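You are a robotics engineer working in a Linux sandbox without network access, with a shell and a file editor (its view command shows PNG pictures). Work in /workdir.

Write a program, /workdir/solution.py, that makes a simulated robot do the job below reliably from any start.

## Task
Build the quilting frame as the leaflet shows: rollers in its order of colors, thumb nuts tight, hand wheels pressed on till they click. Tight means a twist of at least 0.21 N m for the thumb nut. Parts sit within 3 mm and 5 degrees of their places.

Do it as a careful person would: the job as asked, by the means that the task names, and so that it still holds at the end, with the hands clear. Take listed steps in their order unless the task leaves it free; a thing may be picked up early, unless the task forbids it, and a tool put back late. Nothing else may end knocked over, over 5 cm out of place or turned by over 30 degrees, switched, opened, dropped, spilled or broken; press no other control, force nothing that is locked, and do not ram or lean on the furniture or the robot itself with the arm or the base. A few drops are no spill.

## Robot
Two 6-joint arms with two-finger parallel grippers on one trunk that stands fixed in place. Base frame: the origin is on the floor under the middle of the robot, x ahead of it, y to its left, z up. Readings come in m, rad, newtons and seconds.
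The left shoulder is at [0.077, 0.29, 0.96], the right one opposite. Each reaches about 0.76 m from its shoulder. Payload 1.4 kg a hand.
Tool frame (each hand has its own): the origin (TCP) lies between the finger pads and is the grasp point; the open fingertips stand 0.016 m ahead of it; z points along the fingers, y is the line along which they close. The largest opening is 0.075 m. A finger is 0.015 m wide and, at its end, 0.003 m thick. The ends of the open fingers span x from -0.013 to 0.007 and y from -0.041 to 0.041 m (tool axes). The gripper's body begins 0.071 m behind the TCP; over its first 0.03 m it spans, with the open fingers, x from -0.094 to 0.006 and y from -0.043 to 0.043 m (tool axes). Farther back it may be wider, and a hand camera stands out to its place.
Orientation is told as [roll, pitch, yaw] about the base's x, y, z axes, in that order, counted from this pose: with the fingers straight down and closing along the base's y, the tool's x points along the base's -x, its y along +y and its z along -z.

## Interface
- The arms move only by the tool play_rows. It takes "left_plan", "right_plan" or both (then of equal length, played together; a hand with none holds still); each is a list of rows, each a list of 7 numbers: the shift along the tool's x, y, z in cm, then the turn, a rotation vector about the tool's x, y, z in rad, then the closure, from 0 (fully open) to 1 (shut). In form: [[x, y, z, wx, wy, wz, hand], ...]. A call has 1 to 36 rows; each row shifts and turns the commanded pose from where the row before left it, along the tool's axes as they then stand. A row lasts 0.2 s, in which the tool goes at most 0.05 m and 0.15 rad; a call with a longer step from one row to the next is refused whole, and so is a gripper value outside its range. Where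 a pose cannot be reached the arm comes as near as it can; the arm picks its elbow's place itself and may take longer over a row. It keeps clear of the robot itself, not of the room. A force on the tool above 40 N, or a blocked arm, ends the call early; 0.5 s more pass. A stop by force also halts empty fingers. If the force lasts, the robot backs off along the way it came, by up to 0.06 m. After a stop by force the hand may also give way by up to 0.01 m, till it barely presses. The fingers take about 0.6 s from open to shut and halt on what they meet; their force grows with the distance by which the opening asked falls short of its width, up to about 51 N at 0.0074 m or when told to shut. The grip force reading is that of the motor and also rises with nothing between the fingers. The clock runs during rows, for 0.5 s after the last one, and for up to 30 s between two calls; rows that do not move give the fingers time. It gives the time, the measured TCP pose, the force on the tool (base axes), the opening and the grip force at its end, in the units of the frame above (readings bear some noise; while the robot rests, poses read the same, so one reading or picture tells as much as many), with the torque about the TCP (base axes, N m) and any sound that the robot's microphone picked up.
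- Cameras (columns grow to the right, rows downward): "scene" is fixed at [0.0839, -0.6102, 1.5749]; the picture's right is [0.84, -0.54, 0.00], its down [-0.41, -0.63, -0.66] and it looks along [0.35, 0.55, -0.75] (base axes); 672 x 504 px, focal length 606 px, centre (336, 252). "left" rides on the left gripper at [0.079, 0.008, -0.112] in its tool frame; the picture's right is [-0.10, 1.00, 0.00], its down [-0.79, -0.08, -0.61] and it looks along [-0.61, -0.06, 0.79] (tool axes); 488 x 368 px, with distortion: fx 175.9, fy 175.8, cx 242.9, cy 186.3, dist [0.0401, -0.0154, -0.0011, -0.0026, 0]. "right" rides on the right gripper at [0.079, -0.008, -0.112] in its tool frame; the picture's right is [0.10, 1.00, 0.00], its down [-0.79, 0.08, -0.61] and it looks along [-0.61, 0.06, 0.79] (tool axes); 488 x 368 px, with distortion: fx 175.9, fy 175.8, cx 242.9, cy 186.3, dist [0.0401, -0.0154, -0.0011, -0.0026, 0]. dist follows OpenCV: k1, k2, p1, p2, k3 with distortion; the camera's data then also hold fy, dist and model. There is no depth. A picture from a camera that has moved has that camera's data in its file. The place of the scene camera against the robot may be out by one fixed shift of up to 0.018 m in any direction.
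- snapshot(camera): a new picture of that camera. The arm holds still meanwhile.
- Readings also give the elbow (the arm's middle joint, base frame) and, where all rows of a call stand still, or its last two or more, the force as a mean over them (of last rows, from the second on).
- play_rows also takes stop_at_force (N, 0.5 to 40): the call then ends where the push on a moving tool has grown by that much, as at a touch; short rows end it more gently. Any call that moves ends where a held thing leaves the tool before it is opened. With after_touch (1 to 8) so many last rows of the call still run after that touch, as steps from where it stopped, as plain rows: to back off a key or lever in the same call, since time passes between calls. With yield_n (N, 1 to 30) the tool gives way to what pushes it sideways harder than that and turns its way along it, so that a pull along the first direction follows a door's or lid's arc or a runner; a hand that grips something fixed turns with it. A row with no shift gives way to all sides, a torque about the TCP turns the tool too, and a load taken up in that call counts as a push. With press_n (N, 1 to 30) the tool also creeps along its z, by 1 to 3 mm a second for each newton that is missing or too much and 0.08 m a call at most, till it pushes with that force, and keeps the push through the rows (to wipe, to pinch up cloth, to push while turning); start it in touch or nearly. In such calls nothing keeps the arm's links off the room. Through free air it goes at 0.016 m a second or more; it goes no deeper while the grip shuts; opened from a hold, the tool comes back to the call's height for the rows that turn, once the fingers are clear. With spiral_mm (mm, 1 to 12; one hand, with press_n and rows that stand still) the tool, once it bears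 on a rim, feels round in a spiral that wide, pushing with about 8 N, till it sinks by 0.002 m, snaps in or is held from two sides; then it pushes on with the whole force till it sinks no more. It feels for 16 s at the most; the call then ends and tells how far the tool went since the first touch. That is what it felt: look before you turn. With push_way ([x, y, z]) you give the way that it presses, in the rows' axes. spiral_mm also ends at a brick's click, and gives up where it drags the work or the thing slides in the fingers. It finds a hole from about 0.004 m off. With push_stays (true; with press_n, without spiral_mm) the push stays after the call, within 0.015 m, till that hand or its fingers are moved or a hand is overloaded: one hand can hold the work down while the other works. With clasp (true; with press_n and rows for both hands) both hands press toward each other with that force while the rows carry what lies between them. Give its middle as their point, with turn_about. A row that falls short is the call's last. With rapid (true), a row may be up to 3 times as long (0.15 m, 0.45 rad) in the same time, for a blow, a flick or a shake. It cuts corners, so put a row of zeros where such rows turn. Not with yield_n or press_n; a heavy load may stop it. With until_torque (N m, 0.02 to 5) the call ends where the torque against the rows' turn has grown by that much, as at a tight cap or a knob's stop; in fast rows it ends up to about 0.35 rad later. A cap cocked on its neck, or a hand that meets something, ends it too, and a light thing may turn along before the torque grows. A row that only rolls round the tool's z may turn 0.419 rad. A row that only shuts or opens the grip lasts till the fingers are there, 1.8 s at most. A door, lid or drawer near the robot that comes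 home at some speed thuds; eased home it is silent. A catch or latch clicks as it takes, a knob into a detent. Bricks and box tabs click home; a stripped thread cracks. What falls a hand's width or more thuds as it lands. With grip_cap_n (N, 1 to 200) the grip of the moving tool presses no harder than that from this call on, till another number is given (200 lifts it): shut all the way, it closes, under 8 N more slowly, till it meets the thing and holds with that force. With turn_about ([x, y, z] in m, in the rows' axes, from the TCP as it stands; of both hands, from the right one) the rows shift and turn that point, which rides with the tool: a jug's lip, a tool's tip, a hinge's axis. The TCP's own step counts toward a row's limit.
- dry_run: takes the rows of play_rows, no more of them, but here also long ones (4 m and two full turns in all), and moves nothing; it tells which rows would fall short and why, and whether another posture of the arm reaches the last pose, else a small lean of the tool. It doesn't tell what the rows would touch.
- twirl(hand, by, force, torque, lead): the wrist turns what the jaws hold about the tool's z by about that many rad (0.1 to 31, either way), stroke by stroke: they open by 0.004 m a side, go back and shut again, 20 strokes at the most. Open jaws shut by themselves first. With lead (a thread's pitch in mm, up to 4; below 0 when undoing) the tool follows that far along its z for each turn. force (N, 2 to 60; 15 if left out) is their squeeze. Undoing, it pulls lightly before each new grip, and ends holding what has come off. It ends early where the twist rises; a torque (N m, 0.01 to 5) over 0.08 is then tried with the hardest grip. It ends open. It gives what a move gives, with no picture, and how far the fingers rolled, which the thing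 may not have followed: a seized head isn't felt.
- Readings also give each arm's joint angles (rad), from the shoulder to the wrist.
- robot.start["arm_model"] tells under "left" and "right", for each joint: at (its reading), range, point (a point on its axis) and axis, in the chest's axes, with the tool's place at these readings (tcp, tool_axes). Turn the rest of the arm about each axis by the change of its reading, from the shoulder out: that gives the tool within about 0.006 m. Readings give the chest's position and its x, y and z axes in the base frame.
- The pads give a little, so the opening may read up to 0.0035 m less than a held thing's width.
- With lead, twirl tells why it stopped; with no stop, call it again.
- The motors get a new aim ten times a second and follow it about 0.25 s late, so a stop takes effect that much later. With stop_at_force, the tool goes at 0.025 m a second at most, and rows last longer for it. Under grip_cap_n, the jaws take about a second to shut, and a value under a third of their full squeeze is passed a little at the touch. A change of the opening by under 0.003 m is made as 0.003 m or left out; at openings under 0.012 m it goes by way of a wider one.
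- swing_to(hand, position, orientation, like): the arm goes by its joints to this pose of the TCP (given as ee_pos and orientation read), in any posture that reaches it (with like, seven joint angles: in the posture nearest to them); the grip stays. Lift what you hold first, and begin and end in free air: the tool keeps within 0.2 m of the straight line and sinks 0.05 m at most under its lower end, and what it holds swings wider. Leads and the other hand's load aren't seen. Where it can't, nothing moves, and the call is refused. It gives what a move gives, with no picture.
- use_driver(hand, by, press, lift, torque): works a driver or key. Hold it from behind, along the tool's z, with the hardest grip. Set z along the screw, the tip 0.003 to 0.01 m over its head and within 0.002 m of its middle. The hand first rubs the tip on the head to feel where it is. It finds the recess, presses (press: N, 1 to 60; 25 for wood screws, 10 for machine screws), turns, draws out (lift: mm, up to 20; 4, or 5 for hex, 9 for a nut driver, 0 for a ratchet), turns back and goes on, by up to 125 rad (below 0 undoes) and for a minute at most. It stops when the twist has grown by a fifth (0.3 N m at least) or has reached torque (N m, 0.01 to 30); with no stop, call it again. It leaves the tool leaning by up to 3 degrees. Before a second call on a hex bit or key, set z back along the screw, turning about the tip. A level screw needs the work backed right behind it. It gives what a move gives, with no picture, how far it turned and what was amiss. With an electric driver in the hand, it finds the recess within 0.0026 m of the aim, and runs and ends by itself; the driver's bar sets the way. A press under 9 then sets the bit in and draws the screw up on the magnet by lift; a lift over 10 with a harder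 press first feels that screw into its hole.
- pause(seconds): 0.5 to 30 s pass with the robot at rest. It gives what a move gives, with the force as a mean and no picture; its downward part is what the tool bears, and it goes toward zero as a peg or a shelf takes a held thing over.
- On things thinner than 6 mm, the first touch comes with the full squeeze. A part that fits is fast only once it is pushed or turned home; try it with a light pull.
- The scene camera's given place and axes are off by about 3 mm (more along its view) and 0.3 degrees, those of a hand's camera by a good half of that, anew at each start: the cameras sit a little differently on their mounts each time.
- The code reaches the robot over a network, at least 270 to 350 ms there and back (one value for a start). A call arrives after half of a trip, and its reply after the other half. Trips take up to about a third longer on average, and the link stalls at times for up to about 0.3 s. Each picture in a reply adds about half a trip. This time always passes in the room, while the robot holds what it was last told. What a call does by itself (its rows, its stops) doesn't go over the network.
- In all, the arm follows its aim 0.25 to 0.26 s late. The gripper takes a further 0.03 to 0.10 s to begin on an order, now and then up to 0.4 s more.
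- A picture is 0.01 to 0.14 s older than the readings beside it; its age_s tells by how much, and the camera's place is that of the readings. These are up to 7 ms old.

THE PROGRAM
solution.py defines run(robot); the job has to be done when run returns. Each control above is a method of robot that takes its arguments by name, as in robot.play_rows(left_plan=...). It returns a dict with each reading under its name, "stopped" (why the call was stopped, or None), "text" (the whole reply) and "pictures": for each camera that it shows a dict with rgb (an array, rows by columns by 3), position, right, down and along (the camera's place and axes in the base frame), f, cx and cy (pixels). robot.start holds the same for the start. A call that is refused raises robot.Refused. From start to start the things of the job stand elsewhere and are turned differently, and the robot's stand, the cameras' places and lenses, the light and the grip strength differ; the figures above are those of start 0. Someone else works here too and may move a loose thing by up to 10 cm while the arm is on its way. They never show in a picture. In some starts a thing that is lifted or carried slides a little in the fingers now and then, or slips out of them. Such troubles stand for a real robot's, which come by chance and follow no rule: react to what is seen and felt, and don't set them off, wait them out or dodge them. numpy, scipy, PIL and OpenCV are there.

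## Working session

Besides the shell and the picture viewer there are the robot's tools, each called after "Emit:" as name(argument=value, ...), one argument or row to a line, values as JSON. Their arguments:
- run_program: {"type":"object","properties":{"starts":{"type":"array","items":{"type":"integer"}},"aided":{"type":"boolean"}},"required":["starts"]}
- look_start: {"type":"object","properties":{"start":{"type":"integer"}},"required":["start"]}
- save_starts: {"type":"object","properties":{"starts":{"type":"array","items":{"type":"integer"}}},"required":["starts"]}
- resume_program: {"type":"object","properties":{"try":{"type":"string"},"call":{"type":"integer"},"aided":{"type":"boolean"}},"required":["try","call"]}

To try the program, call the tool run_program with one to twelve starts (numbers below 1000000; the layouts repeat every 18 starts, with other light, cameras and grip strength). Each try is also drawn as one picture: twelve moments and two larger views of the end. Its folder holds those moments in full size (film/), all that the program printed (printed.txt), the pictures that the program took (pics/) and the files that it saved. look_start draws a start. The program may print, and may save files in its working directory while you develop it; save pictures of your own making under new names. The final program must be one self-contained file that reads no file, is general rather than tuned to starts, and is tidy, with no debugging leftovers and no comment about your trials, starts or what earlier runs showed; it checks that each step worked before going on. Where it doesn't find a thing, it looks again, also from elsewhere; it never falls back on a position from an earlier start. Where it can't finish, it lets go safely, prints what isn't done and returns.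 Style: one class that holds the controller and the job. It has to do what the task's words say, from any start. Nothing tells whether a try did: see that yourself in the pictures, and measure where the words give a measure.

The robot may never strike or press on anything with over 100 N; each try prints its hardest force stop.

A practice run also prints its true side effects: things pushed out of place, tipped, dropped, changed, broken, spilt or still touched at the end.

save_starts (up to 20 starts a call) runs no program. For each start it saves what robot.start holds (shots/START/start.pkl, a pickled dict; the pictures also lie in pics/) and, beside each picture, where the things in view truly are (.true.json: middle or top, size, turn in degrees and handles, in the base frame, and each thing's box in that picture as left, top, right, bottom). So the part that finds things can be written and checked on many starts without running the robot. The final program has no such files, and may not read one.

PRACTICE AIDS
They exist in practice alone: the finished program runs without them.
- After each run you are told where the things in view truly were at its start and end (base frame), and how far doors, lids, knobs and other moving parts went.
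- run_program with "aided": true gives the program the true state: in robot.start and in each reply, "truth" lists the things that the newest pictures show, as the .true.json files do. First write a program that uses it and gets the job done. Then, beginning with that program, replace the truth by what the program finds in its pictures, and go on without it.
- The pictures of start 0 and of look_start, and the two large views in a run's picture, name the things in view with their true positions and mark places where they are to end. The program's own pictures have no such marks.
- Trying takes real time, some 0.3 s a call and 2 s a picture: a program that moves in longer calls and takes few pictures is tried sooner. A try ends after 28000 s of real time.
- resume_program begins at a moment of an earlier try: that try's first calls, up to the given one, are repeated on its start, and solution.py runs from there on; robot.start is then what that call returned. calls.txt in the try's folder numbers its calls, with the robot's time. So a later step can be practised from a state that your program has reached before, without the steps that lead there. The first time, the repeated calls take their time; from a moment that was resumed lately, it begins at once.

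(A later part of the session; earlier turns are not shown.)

```bash
cd /workdir && cat src/j_fit.py
```

```text
    # ------------------------------------------------------------ fitting parts

    def fetch(self, fitting):
        """Takes the handiest part for the fitting, by way of the table if no grasp serves both there and here."""
        for _ in range(6):
            base, things = self.pose(self.base), self.loose(fitting.kind)
            things = [thing for thing in things if thing.parent is self.base] or things
            goal, rise = base @ fitting.goal, base[:3, :3] @ fitting.rise
            if not things:
                raise Trouble(f"no {fitting.kind} is to be found")
            plans = [self.plan_carry(t.kind, self.pose(t), goal, rise, self.obstacles([t]), self.arms.values())
                     for t in things]
            plan, thing = max(zip(plans, things), key=lambda pair: pair[0].merit)
            if plan.merit < 0.3:
                stop = max((self.plan_stopover(t, goal, rise) for t in things), key=lambda stop: stop.merit)
                if stop.merit > (plan.merit + 0.1 if plan.merit > 0.15 else 0.1):
                    self.take(stop.thing, stop.plan)
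                    self.set_down(stop.plan.arm, stop.drop @ stop.plan.goal, stop.rest @ stop.plan.goal)
                    continue
            if plan.merit > 0.15:
                self.take(thing, plan)
                return plan
            if not any(self.drag(t) for t in things):
                break
        raise Trouble(f"the {fitting.kind} lies where no hand can take it")

    def seat_near(self, thing, within):
        """The open fitting, if any, whose part would sit within this distance of the thing, and that part's pose."""
        reach = 0.8 * SIZES[thing.kind] * (thing.kind not in ROUND)
        probes = [(-reach, 0, 0), (reach, 0, 0), (0, 0, 0.015 * (thing.kind not in COLORS))]
        actual = apply(inv(self.pose(self.base)) @ self.pose(thing), probes)
        for fitting in itertools.chain(*self.stages):
            for rest in fitting.rest @ TWINS[fitting.kind]:
                if fitting.kind == thing.kind and not fitting.thing and norm(apply(rest, probes) - actual).max() < within:
                    return fitting, rest
        return None

    def out_of_seat(self, thing, fitting, pose):
        """How far the farther end of a part stands back from this pose on its way in."""
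        ends = np.outer((-1, 1), (SIZES[thing.kind] * 0.8 * (SIZES[thing.kind] > 0.05), 0, 0))
        actual = inv(self.pose(self.base)) @ self.pose(thing)
        return np.max((apply(actual, ends) - apply(pose, ends)) @ fitting.way)

    def check_frame(self, view):
        """Makes sure that the frame is where it is believed to be; in doubt the fixed camera has the last word."""
        def evidence():
            return sum((part.match - 0.3) * part.shown for part in self.frame_parts() if not part.lost)

        if evidence() < -6:
            for part in self.frame_parts():
                self.loosen(part, (spread(8, 3) if part is self.base else spread(0.8, 0.2)) * RESTING)
            self.study(view)
        if evidence() < -6:
            self.look()
            self.say("FRAME DOUBT", evidence())  # DEV
            self.base.lost = evidence() < 15
        if self.base.lost:
            raise Trouble("the frame is no longer in its place")

    def feel_in(self, arm, way):
        """Lets the held part feel its way onto a stud or a journal whose tip it bears on."""
        push = self.reading(arm)[:3, :3].T @ -way
        self.note(self.robot.play_rows(**{arm.name + "_plan": [[0] * 6 + [1]] * 3}, press_n=4, spiral_mm=6,
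                                       push_way=push.tolist()))
        arm.command, arm.trips, arm.bias = self.reading(arm), 0, np.zeros(6)
        self.look_at_held(arm)

    def follows(self, thing, fitting, pose):
        """Whether the held part has come as far as this pose on its way in, and not gone by beside it."""
        offset = gap(inv(self.pose(self.base)) @ self.pose(thing), pose)[:3]
        beside = thing.kind in ROUND and norm(np.cross(offset, fitting.way)) > 0.005
        return not beside and self.out_of_seat(thing, fitting, pose) < (0.003 if thing.kind == "wheel" else 0.0055)

    def insert(self, arm, fitting, twin):
        """Lines the held part up and leads it along its steps; where it catches, feels for the way in or aims aside.

        The camera judges the distance along the pads worst, so the aim is varied along them first.
        """
        thing, miss = arm.held, np.eye(4)

        def target(pose):
            return self.tool_for(arm, self.pose(self.base) @ miss @ pose @ twin)

        self.travel(arm, target(fitting.approach[0]))
        for along, across in MISSES if thing.kind == "washer" else MISSES[:5]:
            self.check_frame(self.look_at_held(arm, 1.5, far=True))
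            ahead = unit(np.cross(fitting.way, (inv(self.pose(self.base)) @ self.pose(arm.tool))[:3, Y]))
            miss = shift(*(along * ahead + across * np.cross(fitting.way, ahead)) * (2.4 if thing.kind in ROUND else 1.2) * MM)
            way = self.pose(self.base)[:3, :3] @ fitting.way
            arm.way_out = way * (fitting.entry + 0.035)
            for pose in fitting.approach[1:]:
                self.steer(arm, target(pose), learning=0.4)
            self.look_at_held(arm, 0.3)
            self.steer(arm, target(fitting.steps[0]), learning=0.4)
            for _ in range(4):
                self.steer(arm, target(fitting.steps[1]), learning=0.4)
                if norm(np.cross(gap(self.pose(arm.tool), target(fitting.steps[1]))[:3], way)) < 0.6 * MM:
                    break
            for i, pose in enumerate(fitting.steps[2:], 2):
                self.steer(arm, target(pose))
                if i in (4, len(fitting.steps) - 1):
                    self.look_at_held(arm, 0.5)
                if not self.follows(thing, fitting, pose @ twin):
                    break
            else:
                return
            print(f"The {thing.kind} catches on its way in.")
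            if thing.kind in ("nut", "wheel"):
                self.feel_in(arm, way)
                if self.follows(thing, fitting, fitting.steps[-1] @ twin):
                    return
            self.glide(arm, target(fitting.approach[0]), pace=0.008)
        raise Trouble(f"the {thing.kind} does not go in")

    def close_up(self, fitting):
        """Pushes the cheek under a rail's seat inward, and with it the rollers, whose ends would be in the rail's way."""
        cheek = min(self.all_of("cheek"), key=lambda thing: norm(gap(thing.T, fitting.seat)[:3]))
        T = self.pose(cheek)
        plan = self.plan_carry("cheek", T, T, HOVER * UP, self.obstacles([cheek]), self.arms.values(), free=True)
        if plan.merit < 0.2:
            return
        arm, inward = plan.arm, unit(gap(self.pose(self.base), T)[:3] * (1, 1, 0))
        self.park(self.other(arm))
        self.reach_for(cheek, plan)
        self.set_jaws([(arm, 0)])
        push = self.strain(arm, self.pose(arm.tool)[:3, 3], 4.5 * inward)
        self.play([(arm, [arm.angles + push])], pace=0.004, still=2)
        self.relax([arm])
        self.set_jaws([(arm, jaws_for(plan.grasp, GRASP_GAP))])
        self.withdraw([arm])
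        self.loosen(self.base, spread(2, 0.7) * RESTING)
        self.check_frame(self.look(arm))

    def put(self, fitting):
        """Fetches a part, puts it in its place and checks that it sits there."""
        if fitting.kind == "rail":
            self.close_up(fitting)
        plan = self.fetch(fitting)
        arm, thing = plan.arm, plan.arm.held
        with self.trying(arm, self.tool_for(arm, self.pose(self.base) @ fitting.goal @ plan.goal)):
            (self.press_wheel if fitting.kind == "wheel" else self.insert)(arm, fitting, plan.goal)
        self.release(arm, self.base, self.pose(self.base) @ fitting.rest @ plan.goal)
        self.confirm(arm, thing, fitting, fitting.rest @ plan.goal)

    def confirm(self, arm, thing, fitting, rest):
        """Makes sure that the part sits in its place, by a second look from elsewhere if the first leaves doubt."""
        for attempt in range(3):
            self.attach(thing, self.base, spread(1.5, 1.5), self.pose(self.base) @ rest)
            view = self.snap(arm) if arm and not attempt else self.view_of(self.pose(thing)[:3, 3], distance=0.22)
            there = self.painted(self.study(view), thing) + thing.match > 0.8
            self.seated = self.out_of_seat(thing, fitting, rest), thing.match, thing.shown, self.painted(view, thing)  # DEV
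            if there and self.out_of_seat(thing, fitting, rest) < 0.003:
                self.attach(thing, self.base, spread(0.6, 0.3) * RESTING, self.pose(self.base) @ rest)
                thing.seat, thing.left, fitting.thing = fitting.seat, THREAD, thing
                return
        thing.lost = not there
        raise Trouble(f"the {thing.kind} does not sit in its place")

    # ------------------------------------------------------------ thumb nuts

    def plan_strokes(self, seat, bodies=None):
        """The arm and grasp that turn a nut best, and the angles at which a stroke begins and ends."""
        plans = []
        for arm in self.arms.values():
            merits = self.rate(arm, "nut", seat, LOW_HOVER * UP, TURNING_GAP, bodies)
            for merit, grasp in zip(merits, GRASPS["nut"]):
                length, first = longest_run(merit > 0.55)
                plans.append(Bag(arm=arm, grasp=grasp, merit=min(length / 18, 1) * (1 - 2 * grasp.cost),
                                 begin=(first + length - 1) * 10 * DEG, end=first * 10 * DEG))
        return max(plans, key=lambda plan: plan.merit)

    def swing(self, nut, plan, first, last, drag=(0, 0, 0), **options):
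        """Turns the hand about the nut from one angle to another, and meanwhile shifts it by the drag."""
        count = int(abs(last - first) / 0.13) + 1
        axis = self.pose(self.base) @ shift(*nut.T[:3, 3])
        tools = between(axis, shift(*drag) @ axis, count) @ turn(Z, np.linspace(first, last, count + 1)[1:]) @ plan.grasp.pose
        self.play([(plan.arm, self.angles_for(plan.arm, tools) + plan.arm.bias)], still=1, **options)

    def stroke(self, nut, plan, drag):
        """Grips the nut, turns it as far as the hand or the nut will go and lets go; gives the angle and if it stalled."""
        arm = plan.arm
        self.set_jaws([(arm, 0)])
        if not self.grips(arm):
            raise Trouble("the fingers miss a nut")
        held = inv(self.pose(arm.tool)) @ self.pose(nut)
        ahead = nut.left - (plan.begin - plan.end) / (2 * np.pi) * PITCH
        self.swing(nut, plan, plan.begin, plan.end, drag - MM * UP, pace=0.04 if ahead > 0.4 * PITCH else 0.01,
                   until_torque=1.7 * TIGHT)
        stalled = "torque" in self.halt
        moved = gap(self.pose(arm.tool) @ held, self.pose(nut))  # DEV
        turned = (0.5 - heading(inv(self.pose(nut)) @ self.pose(arm.tool) @ held)) % (2 * np.pi) - 0.5
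        nut.left -= turned / (2 * np.pi) * PITCH
        nut.T[2, 3] = nut.seat[2, 3] + max(nut.left, 0)
        self.loosen(self.base, spread(2, 0.7) * RESTING)
        self.say("  stroke turned %.2f left %.2f" % (turned, nut.left * 1e3), stalled, self.reply[arm.name + "_wrist_torque"], "drag", drag * 1e3, "moved", moved[:3] * 1e3)  # DEV
        self.set_jaws([(arm, jaws_for(plan.grasp, TURNING_GAP))])
        return turned, stalled

    def run_down(self, nut):
        """Turns the nut till it twice withstands well over the twist that is asked; false if the frame has strayed first.

        The loose frame creeps under the strokes, so each is aimed afresh and draws it back toward where it stood.
        """
        plan = self.plan_strokes(self.pose(self.base) @ nut.seat, self.obstacles([nut]))
        if plan.begin - plan.end < 35 * DEG:
            raise Trouble("no hand has room to turn a nut")
        plan.start = turn(Z, plan.begin - heading(nut.T))
        arm, stalls = plan.arm, 0
        self.park(self.other(arm))
        self.reach_for(nut, plan, LOW_HOVER)
        stand, anchor, pull = self.pose(self.base), self.pose(nut)[:3, 3], np.zeros(3)
        while nut.left > -THREAD:
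            crept = (self.pose(nut)[:3, 3] - anchor) * (1, 1, 0)
            pull = np.clip(pull - 0.25 * crept, -0.003, 0.003)
            turned, stalled = self.stroke(nut, plan, np.clip(pull - 0.5 * crept, -0.005, 0.005))
            stalls = stalls + 1 if stalled and turned < 0.7 else int(stalled)
            if stalls == 2 or not stalls and travel_of(self.pose(self.base), stand) > 0.019:
                break
            self.swing(nut, plan, plan.begin - turned, plan.begin)
            self.check_frame(self.look(arm))
            start = self.pose(nut) @ plan.start @ plan.grasp.pose
            self.steer(arm, start)
            if norm(gap(self.pose(arm.tool), start)[:3]) > 0.007:
                self.withdraw([arm])
                self.reach_for(nut, plan, LOW_HOVER)
        self.withdraw([arm])
        self.check_frame(self.look(arm))
        if nut.left <= -THREAD or stalls == 2 and nut.left > 2 * PITCH:
            raise Trouble("a nut does not go down its thread")
        return stalls == 2

    def tighten(self, nut):
        stand, nut.left = self.pose(self.base), max(nut.left, 0)
        while not self.run_down(nut):
            self.slide_frame(stand)

    # ------------------------------------------------------------ hand wheels

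    def plan_backing(self, arm, base, fitting, bodies):
        """The best merit and pose on the frame for shut fingers that bear on a roller's end, across from its wheel."""
        end = shift(fitting.seat[0, 3], SHORT_END, AXLE_HEIGHT) @ turn(X, -90 * DEG)
        poses = (end @ TWINS["wheel"] @ BACKING[:, None]).reshape(-1, 4, 4)
        merit = self.judge(arm, base @ shift(0, 0.008, 0) @ poses, base[:3, :3] @ RIGHT * -0.03, 0, bodies)
        return merit.max(), poses[merit.argmax()]

    def back_roller(self, arm, fitting):
        """Sets the hand against the roller as a backing, if it gets there; gives its pose on the frame."""
        base = self.pose(self.base)
        merit, pose = self.plan_backing(arm, base, fitting, self.obstacles())
        if merit < 0.15:
            return None
        self.travel(arm, base @ shift(0, 0.03, 0) @ pose, 0)
        arm.way_out = base[:3, :3] @ RIGHT * -0.03
        for out in (0.012, 0.005, 0.002):
            self.check_frame(self.look(arm))
            self.steer(arm, self.pose(self.base) @ shift(0, out, 0) @ pose)
        return pose

    def press_wheel(self, arm, fitting, twin):
        """Presses the held wheel on, harder and harder, while the other hand pushes back as hard.

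        The arms give way, so about two thirds of the force asked arrives. The two last pushes are brisk, since the
        robot would end a slow one at 40 N.
        """
        helper, wheel = self.other(arm), arm.held
        self.travel(arm, self.tool_for(arm, self.pose(self.base) @ fitting.approach[0] @ twin))
        backing = self.back_roller(helper, fitting)
        self.insert(arm, fitting, twin)
        self.heard = ""
        for force in (8, 15, 21, 27, 32, 36, 40, 44, 48, 52, 68, 84):
            base = self.pose(self.base)
            push = -force * base[:3, :3] @ fitting.way
            goal = self.tool_for(arm, base @ fitting.seat @ twin)
            courses = [(arm, [self.angles_for(arm, goal) + self.strain(arm, self.pose(wheel)[:3, 3], push)])]
            if backing is not None:
                tip = apply(base, (fitting.seat[0, 3], SHORT_END, AXLE_HEIGHT))
                courses.append((helper, [self.angles_for(helper, base @ backing) + self.strain(helper, tip, -push)]))
            self.play(courses, pace=0.003 if force < 60 else 0.045, still=2)
            self.say("press", force, "out %.1f" % (1e3 * self.out_of_seat(wheel, fitting, fitting.seat @ twin)), self.reply["right_ft_force"], self.reply["left_ft_force"], (gap(self.pose(arm.tool), goal) * U).round(1), backing is not None and (gap(self.pose(helper.tool), base @ backing) * U).round(1))  # DEV
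            clicked = "snap" in self.heard or "click" in self.heard
            if clicked or norm(gap(self.pose(arm.tool), goal)[:3]) > 0.012 + 0.0002 * force:
                break
        self.relax([arm, helper])
        self.loosen(self.base, spread(2, 0.7) * RESTING)
        self.withdraw([helper])
        self.look_at_held(arm)
        if not clicked:
            raise Trouble("the wheel does not click")

    # ------------------------------------------------------------ the whole job

    def lose(self, arm):
        """Takes note that what the hand held has fallen."""
        self.attach(arm.held, None, SLACK)
        arm.held.lost, arm.held = True, None

    def free_hands(self):
        """Gets both hands out of the work; an empty one that is caught will next go back along its fingers."""
        for arm in self.arms.values():
            if arm.held and not self.grips(arm):
                self.lose(arm)
            if not arm.held and arm.closure == 1:
                self.relax([arm])
                self.set_jaws([(arm, arm.opening + 2 * RELEASE_GAP)])
            try:
                self.withdraw([arm])
            except Trouble:
                arm.way_out = arm.way_out if arm.held else -0.04 * self.pose(arm.tool)[:3, Z]
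                raise

    def empty_hands(self):
        for arm in self.arms.values():
            if arm.held:
                self.park(self.other(arm))
                self.put_aside(arm)

    def put_aside(self, arm):
        """Lays what the hand holds on the table nearby, upright if the grasp allows."""
        thing = arm.held
        drops, rests, tolls = self.free_places(thing, DROPS.get(thing.kind, []))
        away, beside = (norm((rests - self.pose(t))[:, :3, 3]) for t in (thing, self.base))
        tolls = tolls + 0.3 * away + 0.4 * (rests[:, 2, 2] < 0.9) + 0.5 * (beside < 0.22)
        drops, rests = ((poses[:, None] @ TWINS[thing.kind]).reshape(-1, 4, 4) for poses in (drops, rests))
        tools, tolls = self.tool_for(arm, drops), np.repeat(tolls, len(TWINS[thing.kind]))
        likely = np.argsort(tolls - self.judge(arm, tools, HOVER * UP))[:600]
        merit = np.min([self.judge(arm, tools[likely], HOVER * UP, jaws_for(arm.grasp, spare), self.obstacles())
                        for spare in (0, RELEASE_GAP)], 0)
        best = likely[np.argmax(merit - tolls[likely] - (merit < 0.15))]
        if merit.max() < 0.1 or tolls[best] > 5:
            raise Trouble(f"there is no place to put the {thing.kind} down")
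        with self.trying(arm, tools[best]):
            self.set_down(arm, drops[best], rests[best])
        self.look_closely(thing)

    def find_fallen(self, thing, views, area):
        """Looks for a part in any way that it may lie on the table or the frame, or on its way into a seat."""
        kind, base = thing.kind, self.pose(self.base)
        rests = [(rest, area) for rest in RESTS[kind]]
        hints = [base @ pose for fitting in itertools.chain(*self.stages) if fitting.kind == kind and not fitting.thing
                 for pose in (fitting.rest, *fitting.steps[4::2])]
        if kind != "base" and not self.base.lost:
            rests += [(shift(0, 0, height) @ rest, (base, (0.125, 0.135))) for height in FLOORS[1:] for rest in LIES[kind]]
        self.find([thing], views, rests, hints, RESTING if kind == "base" else 1, spare=2)

    def find_holders(self, views):
        """Fits the strip and the cradle afresh, and looks for them if the pictures do not show them near their places."""
        for holder in self.all_of("strip", "cradle"):
            trial = self.try_place(holder, holder.T, views)
            if holder.lost or trial.shown > 60 and trial.match < 0.25:
                holder.lost = True
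                self.find([holder], views, [(RESTS[holder.kind][0], None)])
            elif trial.match > 0.45:
                self.attach(holder, None, spread(1.5, 0.7) * RESTING, trial.T)

    def look_closely(self, thing):
        """Checks a part from two sides and close by; only so does a nut or a wheel show which way up it lies."""
        kind, found = thing.kind, self.pose(thing)
        points = apply(found, SKINS[kind])
        views = [self.view_of(points.mean(0), yaw, 0.22) for yaw in (-0.7, 0.7)]
        thing.lost = True
        views = [self.study(view) for view in views + [self.snap()]]
        trials = [self.try_place(thing, found, views, RESTING if kind == "base" else 1)]
        sunk = max(TABLE - apply(trials[0].T, SKINS[kind])[:, 2].min(), 0) * (kind != "base")
        trials[0].T = shift(0, 0, sunk) @ trials[0].T
        if kind in ROUND:
            trials[0].match -= 0.1 + 60 * sunk
            floors = {min(FLOORS, key=lambda height: abs(TABLE + height - points[:, 2].min()))}
            if kind == "washer" and max(floors) < CHEEK_TOP:
                floors |= {0, PLATE_TOP, RIB_TOP}
            for floor, rest in itertools.product(floors, LIES[kind]):
                for T in turn(Z, np.arange(0, 360, 30 if abs(rest[2, 2]) < 0.9 else 360) * DEG) @ rest:
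                    middle = np.mean(points - apply(T, SKINS[kind]), 0)
                    trials.append(self.try_place(thing, shift(*middle[:2], TABLE + floor) @ T, views))
                    trials[-1].match -= 0.2 * (clearance(apply(trials[-1].T, SKINS[kind]), self.obstacles()).min() > 0.003)
        best = max(trials, key=lambda trial: trial.match)
        self.say("CLOSELY", kind, best.T[:3, 3], best.T[2, :3], "%.2f first %.2f shown %.0f" % (best.match, trials[0].match, best.shown))  # DEV
        if best.match > 0.35:
            self.attach(thing, None, 0.3 * ROUGH[kind] * RESTING, best.T)
            thing.lost = False
        return views

    def find_again(self, thing):
        """Looks for a lost thing, first round the place where it was last and then all over the table."""
        views, last = [], self.pose(thing)[:3, 3]
        for depth in (None, 0.19, 0.12) if last[2] > TABLE - 0.01 else (0.19, 0.12, 0.26):
            area = None if depth else (shift(*last), 0.16 + SIZES[thing.kind])
            if area:
                fresh = [self.view_of(np.r_[last[:2], TABLE], yaw) for yaw in (-0.5, 0.5)]
                for arm in self.arms.values():
                    self.park(arm)
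                fresh.append(self.snap())
            else:
                fresh = self.sweep(depth, self.rng.uniform(-30, 30, 6))
            views += [self.study(view) for view in fresh]
            self.find_holders(views)
            for attempt in range(3):
                if attempt < 2:
                    self.find_fallen(thing, views, area)
                else:
                    self.search_for(thing.kind, views)
                if not thing.lost:
                    views += self.look_closely(thing)
                    if not thing.lost:
                        return

    def take_stock(self, thing):
        """Notes if a part that was found again lies on the frame, or has even dropped into its seat."""
        local = inv(self.pose(self.base)) @ self.pose(thing)
        if np.abs(local[:2, 3]).max() < 0.14 and local[2, 3] > BOARD_TOP / 2:
            self.attach(thing, self.base, spread(1, 1))
        seat = self.seat_near(thing, 0.003)
        if seat and thing.kind != "wheel":
            self.confirm(None, thing, *seat)

    def recover(self):
        self.free_hands()
        if self.base.lost:
            self.find_again(self.base)
        if self.base.lost:
            raise Trouble("the frame is not to be found")
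        self.empty_hands()
        wanted = next(fitting.kind for fitting in itertools.chain(*self.stages) if not fitting.done)
        for thing in self.all_of(*PARTS):
            if thing.lost and (thing.kind == wanted or not thing.sought):
                self.find_again(thing)
                thing.sought = thing.lost
                if not thing.lost:
                    self.take_stock(thing)

    def persist(self, action, *arguments, tries=7):
        """Does a step; after a mishap it puts things in order and tries again."""
        for attempt in range(tries):
            try:
                if attempt:
                    self.recover()
                return action(*arguments)
            except Trouble as trouble:
                print(f"Mishap: {trouble}.")
                if attempt == tries - 1:
                    raise

    def arrange(self, stage):
        """Slides the frame to where the stage is easy; the last stage is done at its first place if may be."""
        for thing in self.loose(stage[-1].kind):
            if self.handiness(thing, self.pose(thing)) < 0.3:
                self.drag(thing)
        self.slide_frame(self.best_stand(stage, self.home if stage is self.stages[-1] else self.pose(self.base)))

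    def install(self, fitting):
        if fitting.thing is None:
            self.put(fitting)
        if fitting.kind == "nut":
            self.tighten(fitting.thing)
        fitting.done = True

    def clear_hands(self):
        self.free_hands()
        self.empty_hands()
        for arm in self.arms.values():
            self.park(arm)

    def assemble(self):
        if not self.stages:
            self.survey()
        for stage in self.stages:
            if stage is not self.stages[0] and not any(fitting.done for fitting in stage):
                self.persist(self.arrange, stage)
            for fitting in stage:
                if not fitting.done:
                    self.persist(self.install, fitting)

    def build(self):
        """Does the job, leaves the hands clear whatever comes of it, and tells what is not done."""
        for part in (self.assemble, self.clear_hands):
            try:
                if part == self.assemble or self.table:
                    part()
            except (Trouble, self.robot.Refused) as trouble:
                print(f"Giving up: {trouble}.")
        missing = [fitting.kind for stage in self.stages for fitting in stage if not fitting.done]
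        if self.stages and not missing:
            print("The quilting frame is built.")
        else:
            print(f"Not done: {', '.join(missing) or 'all of the frame'}.")
```

```bash
cd /workdir && cat src/h_handling.py && cat src/d_reach.py
```

```text
    # ------------------------------------------------------------ choosing grasps

    def judge(self, arm, tools, rise, opening=0, bodies=None):
        """The merit, up to 1, of tool poses that are reached from the rise.

        Poses like one that has failed count less, and a level push should spare the wrist.
        """
        angles, above = (self.angles_for(arm, poses) for poses in (tools, shift(*rise) @ tools))
        headroom = (apply(tools, HAND_CORNERS)[..., Z].min(-1) - TABLE) / 0.007
        offsets = apply(tools, [(0, 0, 0), HAND])[..., :2] - self.parking(self.other(arm))[:2, 3]
        apart = (norm(offsets) - (0.135, 0.15)).min(-1) / 0.05
        merit = np.min([comfort(arm, angles), comfort(arm, above), headroom, apart], 0).clip(max=1)
        good = merit > 0.15
        if bodies and good.any():
            free = room(arm.root.T, posture(arm.root.T, tools[good]), np.broadcast_to(opening, good.shape)[good], bodies)
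            merit[good] = np.minimum(merit[good], free / 0.7)
        for T in arm.flops:
            alike = np.sum(tools[..., :3, :3] * T[:3, :3], (-1, -2)) > 1 + 2 * np.cos(18 * DEG)
            merit[good & alike & (norm(tools[..., :3, 3] - T[:3, 3]) < 0.02)] *= 0.6
        strain = levers(arm.root.T, angles, tools[..., :3, 3], unit(np.array(rise)) * (1, 1, 0))[..., 3:]
        askew = tools[..., :3, Y] @ unit(np.array(rise))
        return merit - 0.02 * (angles[..., 4] ** 2 + angles[..., 5] ** 2) - 4 * np.abs(strain).max(-1) - 0.2 * askew ** 2

    def rate(self, arm, kind, T, rise=HOVER * UP, spare=GRASP_GAP, bodies=None, tables=GRASPS):
        """The merit of each grasp on each twin of a thing at this pose; under a washer, the fingers must miss its rib."""
        table = tables[kind]
        tools = T @ TWINS[kind] @ table.pose[:, None]
        merit = self.judge(arm, tools, rise, jaws_for(table, spare)[:, None], bodies and bodies + [(T, SHAPES[kind])])
        if bodies and kind == "washer" and T[2, 3] < TABLE + 2 * RIB_TOP:
            merit = np.minimum(merit, self.judge(arm, tools, rise, table.width[:, None], bodies))
        return merit

    def plan_carry(self, kind, start, goal, rise, bodies, arms, free=False, tables=GRASPS):
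        """The arm and grasp that best take a thing from one pose to another, where there may be nothing in the way."""
        plans = []
        for arm in arms:
            taking = self.rate(arm, kind, start, bodies=bodies, tables=tables)
            if taking.max() > 0.15:
                giving = self.rate(arm, kind, goal, rise, RELEASE_GAP, None if free else bodies, tables)
                merit = np.minimum(taking.max(1), giving.max(1))
                i = np.argmax(merit - tables[kind].cost + 0.2 * (taking.max(1) + giving.max(1)) - (merit < 0.15))
                plans.append(Bag(arm=arm, merit=merit[i], grasp=tables[kind][i],
                                 start=TWINS[kind][taking[i].argmax()], goal=TWINS[kind][giving[i].argmax()]))
        return max(plans, key=lambda plan: plan.merit - 100 * plan.grasp.sink, default=Bag(merit=-1))

    def vacancies(self, kind, without=None):
        """The places in the holder of washers or rollers where none is known to lie; a roller fits either way round."""
        family = COLORS if kind in COLORS else (kind,)
        name, _, places = HOLDERS.get("white" if kind in COLORS else kind, (None, None, ()))
        taken = [self.pose(thing)[:3, 3] for k in family for thing in self.loose(k) if thing is not without]
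        places = [holder.T @ T @ turn(Z, yaw) for holder in self.all_of(name) if not holder.lost
                  for T in places for yaw in (0, np.pi)[:1 + (kind in COLORS)]]
        return [T for T in places if all(norm(T[:3, 3] - point) > 0.035 for point in taken)]

    def free_places(self, thing, drops):
        """Pairs of poses, clear of all else, in which the thing could be let go and come to rest, and a toll for each.

        They lie on the table, in the thing's holder, where it has lain before and, for a cheek, on the base's board.
        """
        kind, places = thing.kind, [(self.pose(thing), self.pose(thing), 9)]
        lifted = [(shift(0, 0, 0.03) @ T, solids) for T, solids in self.obstacles([thing])]
        floors = [self.table.T @ shift(self.table.near + x, y, 0)
                  for x, y in itertools.product((0.045, 0.09, 0.14, 0.2), np.arange(-0.36, 0.37, 0.06))]
        if kind == "cheek":
            floors += [self.pose(self.base) @ shift(x, y, BOARD_TOP) for x, y in ((0, 0), (0, 0.04), (0, -0.04), (-0.04, 0))]
        for rolls in [(0, 0)] + drops:
            drop, rest = (resting(SHAPES[kind], roll) for roll in rolls)
            yaws = [0] if kind in ROUND and not rolls[0] else np.arange(0, 360, 45) * DEG
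            for T in (floor @ turn(Z, yaw) for floor in floors for yaw in yaws):
                points = apply(T @ rest, SKINS[kind][::3]) + (0.055 if T[2, 3] > TABLE + BOARD_TOP / 2 else 0.03) * UP
                on_table = apply(inv(self.table.T), points)[:, 0].min() > self.table.near + 0.015
                if on_table and clearance(points, lifted).min() > 0.022:
                    places.append((T @ drop, T @ rest, 0.1 * (rolls[0] != rolls[1] or kind in ("washer", *COLORS))))
        places += [(T, T, 0) for T in self.vacancies(kind, thing)]
        places += [(T, T, 0) for T in thing.haunts if self.could_rest(kind, T, [thing])]
        return map(np.array, zip(*places))

    def plan_stopover(self, thing, goal, rise):
        """The first move of the best way to the goal over the table: for a new grasp, the other hand or to set it upright.

        The places are first rated as if nothing stood near them, and in full only as they come to look best.
        """
        kind, bodies, start = thing.kind, self.obstacles([thing]), self.pose(thing)
        fallen = kind in DROPS and start[2, 2] < 0.9
        tables = ALL_GRASPS if fallen else GRASPS
        drops, rests, tolls = self.free_places(thing, DROPS[kind] if fallen else [])

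        def merits(T, *more, bodies=None):
            return np.array([self.rate(arm, kind, T, *more, bodies=bodies, tables=tables).max(1) - 0.5 * tables[kind].cost
                             for arm in self.arms.values()], np.float32)

        def shared(a, b):
            return np.minimum(a, b).max((-1, -2))

        leaving, arriving = merits(start, bodies=bodies), merits(goal, rise, RELEASE_GAP, bodies=bodies)
        arriving[:, len(GRASPS[kind]):] = -1
        giving, taking = np.array([merits(T) for T in drops]), np.array([merits(T) for T in rests])
        hops, checked = np.array([shared(row, giving) for row in taking]), set()
        while True:
            first, value, choices = shared(leaving, giving) - tolls, shared(taking, arriving), []
            for _ in range(3):
                onward = 0.8 * np.minimum(hops - tolls, value)
                choices.append(np.where(onward.max(1) > value, onward.argmax(1), np.arange(len(value))))
                value = np.maximum(value, onward.max(1))
            merit = np.minimum(first, value)
            way = [np.argmax(merit + 0.1 * (first + value) - 0.1 * norm((rests - start)[:, :3, 3]) - (merit < 0.1))]
            for choice in choices[::-1]:
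                way.append(choice[way[-1]])
            if checked.issuperset(way) or merit[way[0]] < 0.1:
                plan = self.plan_carry(kind, start, drops[way[0]], HOVER * UP, bodies, self.arms.values(), tables=tables)
                return Bag(thing=thing, plan=plan, drop=drops[way[0]], rest=rests[way[0]], merit=min(merit[way[0]], plan.merit))
            for i in set(way) - checked:
                giving[i], taking[i] = merits(drops[i], HOVER * UP, RELEASE_GAP, bodies=bodies), merits(rests[i], bodies=bodies)
                hops[i], hops[:, i] = shared(taking[i], giving), shared(taking, giving[i])
                checked.add(i)

    # ------------------------------------------------------------ taking and setting down

    @staticmethod
    @contextmanager
    def trying(arm, tool):
        """Notes the tool's pose among the arm's failed ones if a mishap comes of going there."""
        arm.flops.append(tool)
        yield
        arm.flops.pop()

    def sight(self, arm, thing):
        """Makes sure that the thing still lies where the hand is about to take it."""
        before = self.pose(thing)
        self.loosen(thing, spread(2.5, 1.5) * RESTING * (thing.seat is None))
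        self.look(arm)
        if thing.shown > 5 and thing.match < 0.3 and thing.seat is None:
            thing.lost = True
            raise Trouble(f"the {thing.kind} is no longer in its place")
        if norm(gap(self.pose(thing), before)[:3]) > 0.008 and thing.seat is None:
            raise Trouble(f"the {thing.kind} has moved")

    def reach_for(self, thing, plan, hover=HOVER):
        """Brings the open fingers round the thing as planned."""
        arm, way = plan.arm, along_pads(self.pose(thing) @ plan.start @ plan.grasp.pose, UP)

        def target(height):
            return shift(*way * height / way[Z]) @ self.pose(thing) @ plan.start @ plan.grasp.pose

        arm.grasp = plan.grasp
        self.travel(arm, target(hover), jaws_for(plan.grasp, GRASP_GAP))
        self.sight(arm, thing)
        top = apply(self.pose(thing), SKINS[thing.kind])[:, 2].max()
        above = max(top + 0.004 - apply(target(0), FINGER_SKINS[1][:, :3])[:, 2].min(), 0.006)
        arm.way_out = hover * way
        self.glide(arm, target(above + 0.008))
        self.steer(arm, target(above))
        self.sight(arm, thing)
        for height in (0.5 * above, -plan.grasp.sink):
            self.steer(arm, target(height))
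        if gap(self.pose(arm.tool), target(0))[Z] > 0.006:
            raise Trouble(f"the fingers do not get down beside the {thing.kind}")
        if plan.grasp.sink:
            bearing = self.strain(arm, self.pose(thing)[:3, 3], -2 * UP)
            self.play([(arm, [posture(arm.foot, arm.command) + bearing])], pace=0.002, still=2)

    @staticmethod
    def grips(arm):
        return abs(arm.opening - arm.grasp.width + 0.0015) < 0.003

    def take(self, thing, plan):
        """Grips the thing as planned and lifts it, off the studs or its journal if it is on the frame."""
        arm = plan.arm
        self.park(self.other(arm))
        with self.trying(arm, self.pose(thing) @ plan.start @ plan.grasp.pose):
            self.reach_for(thing, plan)
            self.set_jaws([(arm, 0)])
            if not self.grips(arm):
                thing.lost = True
                raise Trouble(f"the fingers shut to {arm.opening:.4f} m on the {thing.kind}")
        if thing.parent is None:
            thing.haunts.append(thing.T)
        arm.way_out = max(HOVER, (STUD_TOP + 0.02 - thing.T[2, 3]) * (thing.parent is self.base)) * UP
        if thing.kind == "wheel" and self.seat_near(thing, 0.02):
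            arm.way_out = self.pose(self.base)[:3, :3] @ RIGHT * 0.04
        held = inv(self.pose(arm.tool)) @ self.pose(thing) @ plan.start
        self.attach(thing, arm.tool, spread((0.8, 0.2, 0.8), 1), self.pose(arm.tool) @ self.squared(held, plan.grasp.pose))
        arm.held, thing.seat = thing, None
        self.withdraw([arm])
        self.look_at_held(arm)

    @staticmethod
    def squared(held, grasp):
        """A thing's pose in the tool's frame once the pads have left it only its offset along them from the grasp."""
        offset = held @ grasp
        return shift(*offset[:3, 3] * (1, 0, 1)) @ turn(Y, np.arctan2(offset[0, 2], offset[2, 2])) @ inv(grasp)

    def look_at_held(self, arm, slide=1, far=False):
        """Looks at what the hand holds, allowing that it has slid along the pads: a little, or even far if that fits better."""
        thing = arm.held
        if not self.grips(arm):
            raise Trouble(f"the {thing.kind} has slipped from the fingers")
        views = [self.snap(arm)] + ([self.snap()] if far and thing.kind not in ROUND else [])
        most = min(5, 0.25 * SIZES[thing.kind] / MM)
        near, wide = slide * spread((1, 0.05, 1), (0.1, 1.5, 0.1)), spread((most, 0.3, most), (0.3, 6, 0.3))
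        (poses, cov), trials = self.remember(), []
        for sigma, order in [(near, views)] + [(wide, views), (wide, views[::-1])] * far:
            self.restore(poses, cov.copy())
            self.loosen(thing, sigma)
            merit = 0
            for view in order:
                self.study(view)
                merit += (thing.match - 0.5) * thing.shown + (sigma is near) * (2 + 0.04 * thing.shown)
            trials.append((merit, self.remember()))
        self.restore(*max(trials, key=lambda trial: trial[0])[1])
        if far: self.say("HELD", thing.kind, [(round(m, 1), (gap(st[0][self.nodes.index(thing) if 0 else [n is thing for n in self.nodes].index(True)], poses[[n is thing for n in self.nodes].index(True)]) * U).round(1)) for m, st in trials])  # DEV
        return self.study(views[0]) if far else views[0]

    def tool_for(self, arm, T):
        """The tool's pose that brings what it holds to T."""
        return T @ inv(arm.held.T)

    def release(self, arm, parent=None, T=None):
        thing = arm.held
        self.attach(thing, parent, spread(1.5, 1.5) * RESTING, T)
        arm.held, arm.way_out = None, 0.05 * along_pads(self.pose(arm.tool), arm.way_out)
        self.set_jaws([(arm, jaws_for(arm.grasp, RELEASE_GAP))])
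        self.withdraw([arm])

    def set_down(self, arm, drop, rest):
        """Lets what the hand holds go on the table in the one pose, and sees it come to rest in the other."""
        thing = arm.held
        self.travel(arm, shift(0, 0, 0.03) @ self.tool_for(arm, drop))
        self.look_at_held(arm, far=True)
        arm.way_out = HOVER * UP
        for height in (0.012, 0.004, -0.001):
            self.steer(arm, shift(0, 0, height) @ self.tool_for(arm, drop))
        self.release(arm, None, shift(*gap(self.pose(thing), drop)[:2], 0) @ rest)
        for holder in self.all_of("strip", "cradle"):
            self.loosen(holder, ROUGH[holder.kind] * RESTING * (norm(gap(holder.T, rest)[:3]) < SIZES[holder.kind]))
        self.sight(arm, thing)

    # ------------------------------------------------------------ parts that no hand can take

    def handiness(self, thing, T):
        """How well the better hand could take the thing at this pose."""
        bodies, cost = self.obstacles([thing]), ALL_GRASPS[thing.kind].cost
        return max(np.max(self.rate(arm, thing.kind, T, bodies=bodies, tables=ALL_GRASPS).max(1) - 0.5 * cost)
                   for arm in self.arms.values())

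    def plan_drag(self, thing):
        """The best way to draw a thing toward an arm, with the shut fingers hooked over its far edge or else on its top."""
        T, bodies, plans = self.pose(thing), self.obstacles([thing]), []
        points = apply(T, SKINS[thing.kind])
        top = np.r_[(points.min(0) + points.max(0))[:2] / 2, points[:, 2].max()]
        lifted = [(shift(0, 0, 0.03) @ B, solids) for B, solids in bodies]
        least = min(0.005, clearance(points + 0.03 * UP, lifted).min() - MM)
        for arm, veer, length in itertools.product(self.arms.values(), (0, -15, 15, -35, 35), (0.02, 0.04, 0.08, 0.13)):
            facing = shift(*top) @ turn(Z, np.arctan2(*(top - arm.foot[:3, 3])[1::-1]) + veer * DEG)
            move = -length * facing[:3, X]
            path = np.vstack([points + part * move for part in np.linspace(0.1, 1, 9)])
            ahead, aside, _ = apply(inv(self.table.T), [top, top + move]).T
            inside = ahead[1] > self.table.near + 0.04 and abs(aside[1]) < max(0.4, abs(aside[0]))
            if not inside or clearance(path + 0.03 * UP, lifted).min() < least:
                continue
            ahead, aside, _ = apply(inv(facing), points).T
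            for beyond in (0.007, 0.002, -0.004):
                tools = facing @ shift(ahead[np.abs(aside) < 0.008].max() + beyond, 0, 0) @ HOOKS
                merit = np.minimum(*(self.judge(arm, shift(*way) @ tools, LOW_HOVER * UP, 0, bodies) for way in (0 * move, move)))
                best = np.argmax(merit.clip(max=0.5) - 0.5 * tools[:, 2, 2])
                if merit[best] > 0.2:
                    gain = min(self.handiness(thing, shift(*move) @ T), 0.8) + 0.1 * merit[best] + 10 * beyond - length
                    plans.append(Bag(arm=arm, tool=shift(*-T[:3, 3]) @ tools[best], way=unit(move), merit=gain,
                                     stroke=0.019 + beyond))
                    break
        return max(plans, key=lambda plan: plan.merit, default=Bag(merit=-1))

    def pull(self, thing, plan):
        """Draws the thing by one stroke, which is too short for the fingers to slide over it and tip it."""
        def hook(height):
            return shift(*self.pose(thing)[:3, 3] + height * UP) @ plan.tool

        arm = plan.arm
        self.park(self.other(arm))
        self.travel(arm, hook(LOW_HOVER), 0)
        arm.seen_at = arm.angles
        self.loosen(arm.tool, 6 * SLACK)
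        self.sight(arm, thing)
        arm.way_out = LOW_HOVER * UP
        self.glide(arm, hook(0.018))
        for height in (0.01, 0.003, -0.002):
            self.steer(arm, hook(height))
        course, touch = between(hook(-0.002), shift(*plan.stroke * plan.way) @ hook(-0.002), 6), self.pose(arm.tool)
        ahead = arm.bias + self.strain(arm, self.pose(thing)[:3, 3], -2 * UP)
        self.play([(arm, self.angles_for(arm, course) + ahead)], pace=0.004, still=2)
        moved = 0.7 * gap(self.pose(arm.tool), touch)[:3] @ plan.way
        self.attach(thing, None, ROUGH[thing.kind] * RESTING, shift(*moved * plan.way) @ self.pose(thing))
        self.relax([arm])
        arm.way_out = LOW_HOVER * UP - 0.005 * plan.way
        self.withdraw([arm])
        self.look(arm)

    def drag(self, thing):
        """Draws a thing that lies on the bare table to where it is handier, if there is such a place; tells whether it did."""
        for strokes in range(12):
            plan, raised = self.plan_drag(thing), apply(self.pose(thing), SKINS[thing.kind])[:, 2].min() > TABLE + 0.006
            if raised or plan.merit < max(self.handiness(thing, self.pose(thing)), 0.1) + 0.2:
                break
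            self.pull(thing, plan)
        return strokes > 0
# ---------------------------------------------------------------- grasps and free space

def grasps(width, height, ahead, places=(0,), flips=(0,), tilts=(0, 55), within=np.eye(4), widest=STROKE, sink=0, back=0):
    """Tool poses in a thing's frame: the fingers cross its middle plane at the height and reach ahead beyond that.

    They open no wider than widest, hold the thing nearer to their back edge by back, and go down by sink at the
    last, onto what the thing lies on.
    """
    return [(within @ pointing((x, 0, height(tilt)), flip, tilt) @ shift(-back, 0, ahead - FINGERTIP),
             width, widest, sink, 0.25 * min(tilt ** 2, 1) + 4 * abs(x) + 200 * sink)
            for x, flip, tilt in itertools.product(places, flips, np.arange(tilts[0], tilts[1] + 1, 5) * DEG)]


def low_grasps(width, floor, ahead, **more):
    """Grasps whose lowest corner stays at the floor height."""
    return grasps(width, lambda tilt: floor + ahead * np.cos(tilt) + 0.007 * abs(np.sin(tilt)), ahead, **more)


def grasp_table(rows):
    fields = [("pose", float, (4, 4))] + [(name, float) for name in ("width", "widest", "sink", "cost")]
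    return np.array(rows, fields).view(np.recarray)


def make_grasps():
    """For each part its usual grasps, and those with the further ones that take it when it has fallen over."""
    either = dict(flips=(0, np.pi))
    usual = {
        "cheek": grasps(0.02, lambda tilt: 0.036, 0.012, places=(-0.03, 0, 0.03)),
        "rail": low_grasps(0.02, 0.003, 0.006, places=(-0.04, -0.02, 0, 0.02, 0.04), tilts=(0, 45)),
        "washer": [row for tilt in range(0, 56, 5) for row in
                   grasps(0.022, lambda _: 0.001, 0.0045, tilts=(tilt, tilt), back=0.003 * np.sin(tilt * DEG))],
        "nut": low_grasps(0.0266, 0.0035, 0.006),
        "wheel": low_grasps(0.0306, 0.003, 0.005, tilts=(-30, 55)),
    }
    for tilt in (0, 10, 20, 30, 40, 50, 55):
        corner = shift(max(0.007 * np.cos(tilt * DEG) - MM / np.tan(max(tilt, 1) * DEG), 0), 0, 0)
        usual["washer"] += low_grasps(0.022, 0.002, 0, tilts=(tilt, tilt), within=corner, sink=0.004)
    for color in COLORS:
        usual[color] = grasps(0.025, lambda tilt: 0, 0.006, places=(-0.04, -0.02, 0, 0.02, 0.04), tilts=(0, 45), **either)
    further = {
        "cheek": low_grasps(CHEEK_HEIGHT, 0.003, 0.006, places=both(0.029), tilts=(0, 45), **either,
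                            within=inv(LIES["cheek"][1]) @ shift(0, -CHEEK_HEIGHT / 2, 0)),
        "rail": low_grasps(RAIL_HEIGHT, 0.0115, 0.004, places=(-0.03, 0, 0.03), tilts=(0, 25), **either,
                           within=inv(LIES["rail"][1]) @ shift(0, -RAIL_HEIGHT / 2, 0)),
    }
    for x in both(0.029):
        tooth = shift(x, 0, 0) @ turn(Z, 90 * DEG)
        further["cheek"] += low_grasps(0.0448, 0.0445, 0.004, tilts=(-50, 80), within=tooth, widest=0.0535)
    for kind, width in (("nut", 0.0266), ("wheel", 0.0306)):
        further[kind] = [row for within in (np.eye(4), inv(LIES[kind][-1]))
                         for row in low_grasps(width, 0.003, 0.005, tilts=(-90, 90), within=within)]
    return ({kind: grasp_table(rows) for kind, rows in usual.items()},
            {kind: grasp_table(rows + further.get(kind, [])) for kind, rows in usual.items()})


def jaws_for(grasp, spare):
    return np.minimum(grasp.width + 2 * spare, grasp.widest)


FINGERTIP = 0.016
GRASPS, ALL_GRASPS = make_grasps()
TWINS = {"cheek": turn(Z, np.array([0, np.pi])), "rail": turn(Z, np.array([0, np.pi])),
         **dict.fromkeys(ROUND, turn(Z, np.arange(0, 360, 10) * DEG)),
         **dict.fromkeys(COLORS, turn(X, np.arange(-50, 51, 10) * DEG))}
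# How a fallen part may be laid down besides upright: its roll as it is let go, and the roll at which it comes to rest.
DROPS = {"cheek": [(90, 90)], "rail": [(45, 0), (90, 90)], **dict.fromkeys(("nut", "wheel"), [(20, 0), (90, 90), (105, 90)])}


def padded(solids, step, margin):
    """Surface points, each with the distance that it likes to keep from other things."""
    points = skin(solids, step)
    return np.c_[points, np.full(len(points), margin)]


def tip_poses(tilts, rolls):
    """Tool poses in which the lowest edge of the shut fingers lies at the origin."""
    poses = np.array([pointing((0, 0, 0), 0, tilt * DEG) @ turn(Z, roll * DEG) for tilt in tilts for roll in rolls])
    corners = list(itertools.product((-0.006, 0.007), both(0.003), [FINGERTIP]))
    poses[:, :3, 3] -= [tips[tips[:, 2] < tips[:, 2].min() + MM].mean(0) for tips in apply(poses, corners)]
    return poses


FINGER_SKINS = {side: np.vstack([padded(solids[:1], 0.005, 0.005), padded(solids[1:], 0.011, 0.009)])
                for side, solids in FINGERS.items()}
HAND_SKIN = np.vstack([padded(PALM, 0.013, 0.012), padded(LENS, 0.008, 0.01)])
HAND_CORNERS = np.vstack([PALM[0].corners, LENS[0].corners])
LIMB_SKINS = {i: padded(solids, 0.035, 0.025) for i, solids in LIMBS.items()}
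HOOKS, BACKING = tip_poses(range(0, 71, 5), (-90, 0, 90)), tip_poses(range(-30, 46, 5), (0,))
ELBOW_ROOM = np.array([0.2, 0.2, 0.35, 0.15, 0.2, 0.15])


def clearance(points, bodies, most=0.04):
    """The distance of each point from the table's plane and the nearest body; never overrated."""
    distance = np.minimum(points[:, 2] - TABLE, most)
    low = np.flatnonzero(points[:, 2] < TABLE + 0.15)
    for T, solids in bodies:
        corners = apply(T, np.vstack([solid.corners for solid in solids]))
        first, last = corners.min(0) - most, corners.max(0) + most
        near = low if last[2] < TABLE + 0.15 else np.arange(len(points))
        for k in (Y, X, Z):
            near = near[np.abs(points[near, k] - (first[k] + last[k]) / 2) < (last[k] - first[k]) / 2]
        local = apply(inv(T), points[near])
        for solid in solids:
            close = norm(local - solid.centre) < solid.radius + most
            depth = (local[close] @ solid.planes[:, :3].T + solid.planes[:, 3]).max(1)
            distance[near[close]] = np.minimum(distance[near[close]], depth)
    return distance


def room(root, angles, opening, bodies, load=np.zeros((0, 4)), extra=0):
    """For each posture, the least distance of arm and load from the bodies, as a share of the distance liked."""
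    frames = links(root, angles)
    parts = [(frames[-1], np.vstack([HAND_SKIN, load]))] + [(frames[i], points) for i, points in LIMB_SKINS.items()]
    for side, points in FINGER_SKINS.items():
        parts.append((frames[-1].copy(), points))
        parts[-1][0][:, :3, 3] += side / 2 * np.reshape(opening, (-1, 1)) * frames[-1][:, :3, Y]
    points = np.concatenate([apply(T, part[:, :3]) for T, part in parts], 1)
    liked = np.concatenate([part[:, 3] for _, part in parts]) + extra
    return (clearance(points.reshape(-1, 3), bodies).reshape(len(angles), -1) / liked).min(1)


def limits(arm):
    """The readings between which both the joints themselves and their readings stay in range."""
    return JOINT_LOW - np.minimum(arm.joints.T, 0), JOINT_HIGH - np.maximum(arm.joints.T, 0)


def comfort(arm, angles):
    """How far the postures keep from the joints' limits, as a share of what is liked."""
    low, high = limits(arm)
    return (np.minimum(angles - low, high - angles) / ELBOW_ROOM).min(-1)


def levers(root, angles, point, force, torque=0):
    """The torque that each joint gives for a force at a point and a torque, for one posture or many."""
    return np.stack([np.sum((np.cross(point - F[..., :3, 3], force) + torque) * F[..., :3, k], -1)
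                     for F, k in zip(links(root, angles), JOINT_AXES)], -1)


def longest_run(good):
    """The length and first index of the longest run of true values round a circle."""
    lengths = [np.argmin(np.r_[np.roll(good, -i), False]) for i in range(len(good))]
    return max(lengths), int(np.argmax(lengths))


HOVER, LOW_HOVER = 0.07, 0.035
GRASP_GAP, RELEASE_GAP, TURNING_GAP = 0.007, 0.005, 0.016
# The ways past obstacles: the hand's least height, how far it is drawn in, and how far it is led aside.
DETOURS = [(0, 0, 0), (0.15, 0, 0), (0.19, 0, 0), (0.19, 0.05, 0), (0.23, 0.05, 0), (0.23, 0.12, 0), (0.28, 0.16, 0),
           (0.19, 0, 0.07), (0.19, 0, -0.07)]
UP, RIGHT = np.array([0.0, 0, 1]), np.array([0.0, -1, 0])


# ---------------------------------------------------------------- the job

INVENTORY = ({"base": 1}, {"leaflet": 1, "orange": 1, "blue": 1, "cheek": 2, "rail": 2},
             {"cradle": 1, "white": 1, "strip": 1, "wheel": 3, "nut": 4, "washer": 4})
SWEEPS = ((0.19, (-20, 15, -20, 20, -15, 10)), (0.12, (20, -20, 20, -15, 25, -20, 30)), (0.26, (0, -40, 40, -40, 0, 30)))
PARTS = ("base", "cheek", *COLORS, "rail", "washer", "nut", "wheel")
HOLDERS = {"washer": ("strip", (0.11, 0.008), [shift(x, 0, RIB_TOP) for x in (-0.081, -0.027, 0.027, 0.081)]),
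           "white": ("cradle", (0.03, 0.07), [shift(0, y, CRADLE_AXIS) for y in SLOTS])}
CHEEK_TOP = BOARD_TOP + CHEEK_HEIGHT
RAIL_TOP = CHEEK_TOP + RAIL_HEIGHT
FLOORS = (0, BOARD_TOP, CHEEK_TOP, RAIL_TOP)
AXLE_HEIGHT = CHEEK_TOP - NOTCH_DEPTH + JOURNAL
STUDS = list(itertools.product((STUD_X, -STUD_X), (STUD_Y, -STUD_Y)))
THREAD, PITCH, TIGHT = 0.006, 0.001, 0.21
BORE = 0.014
MISSES = ((0, 0), (1, 0), (-1, 0), (0, 1), (0, -1), (2, 0), (-2, 0), (1, -1), (-1, 1), (1, 1), (-1, -1))


def fitting(kind, seat, entry, steps, short=0, way=UP):
    """A part's seat on the base and the poses that lead there.

    The part meets the frame at the distance entry along the way, and is let go short of the seat. Each step is that
    distance, a shift to the left (all in mm) and a roll in degrees that lifts the part's left end.
    """
    def pose(out, aside=0, roll=0):
        return nudge(seat, np.r_[(out * way - aside * RIGHT) * MM, roll * DEG, 0, 0])

    first = np.atleast_1d(steps[0])
    return Bag(kind=kind, seat=seat, way=way, goal=pose(short), rest=pose(short * (kind == "nut")),
               entry=entry * MM, rise=(entry - short + 20) * MM * way,
               approach=[pose(first[0] + out, *first[1:]) for out in (15, 7, 3)],
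               steps=[pose(*np.atleast_1d(step)) for step in steps], thing=None, done=False)


def make_stages(colors):
    """The leaflet's steps; those of one stage are done with the frame at one stand.

    A roller dips its left end between the cheeks and slides up to the left one, so that its right end clears too.
    A rail leans outward on its studs to pass the ends of the rollers.
    """
    cheeks = [fitting("cheek", shift(0, y, BOARD_TOP), 87, [92, 89, 86, 83, 79, 70, 50, 30, 12, 4, -1])
              for y in (STUD_Y, -STUD_Y)]
    rollers = [fitting(color, shift(x, 0, AXLE_HEIGHT) @ turn(Z, 90 * DEG), 18,
                       [(26, -3, -3), (22, -3, -3), (18, -3, -3), (14, -3, -3),
                        (14, 3, -3), (10, 3, -2), (5, 0, -1), (1, -1), (-1, -1)])
               for color, x in zip(colors, NOTCHES)]
    rails = [fitting("rail", shift(0, side * STUD_Y, CHEEK_TOP), 32,
                     [37, 34, 31, 28, 24, *((out, 4.5 * side) for out in (14, 7, 2, -1.5)), -1.5]) for side in (1, -1)]
    washers = [fitting("washer", shift(x, y, RAIL_TOP), 18, [23, 20, 17, 14, 11, 8], short=8) for x, y in STUDS]
    nuts = [fitting("nut", shift(x, y, RAIL_TOP + WASHER_HEIGHT), 16, [21, 18, 15, 12, 8, 4], short=6) for x, y in STUDS]
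    wheels = [fitting("wheel", shift(x, LONG_END + BORE, AXLE_HEIGHT) @ turn(X, 90 * DEG), 14, [18, 15, 13, 10, 7, 3], way=RIGHT)
              for x in NOTCHES[::-1]]
    return [cheeks, rollers, rails + washers, nuts[::2], nuts[1::2], wheels]
```

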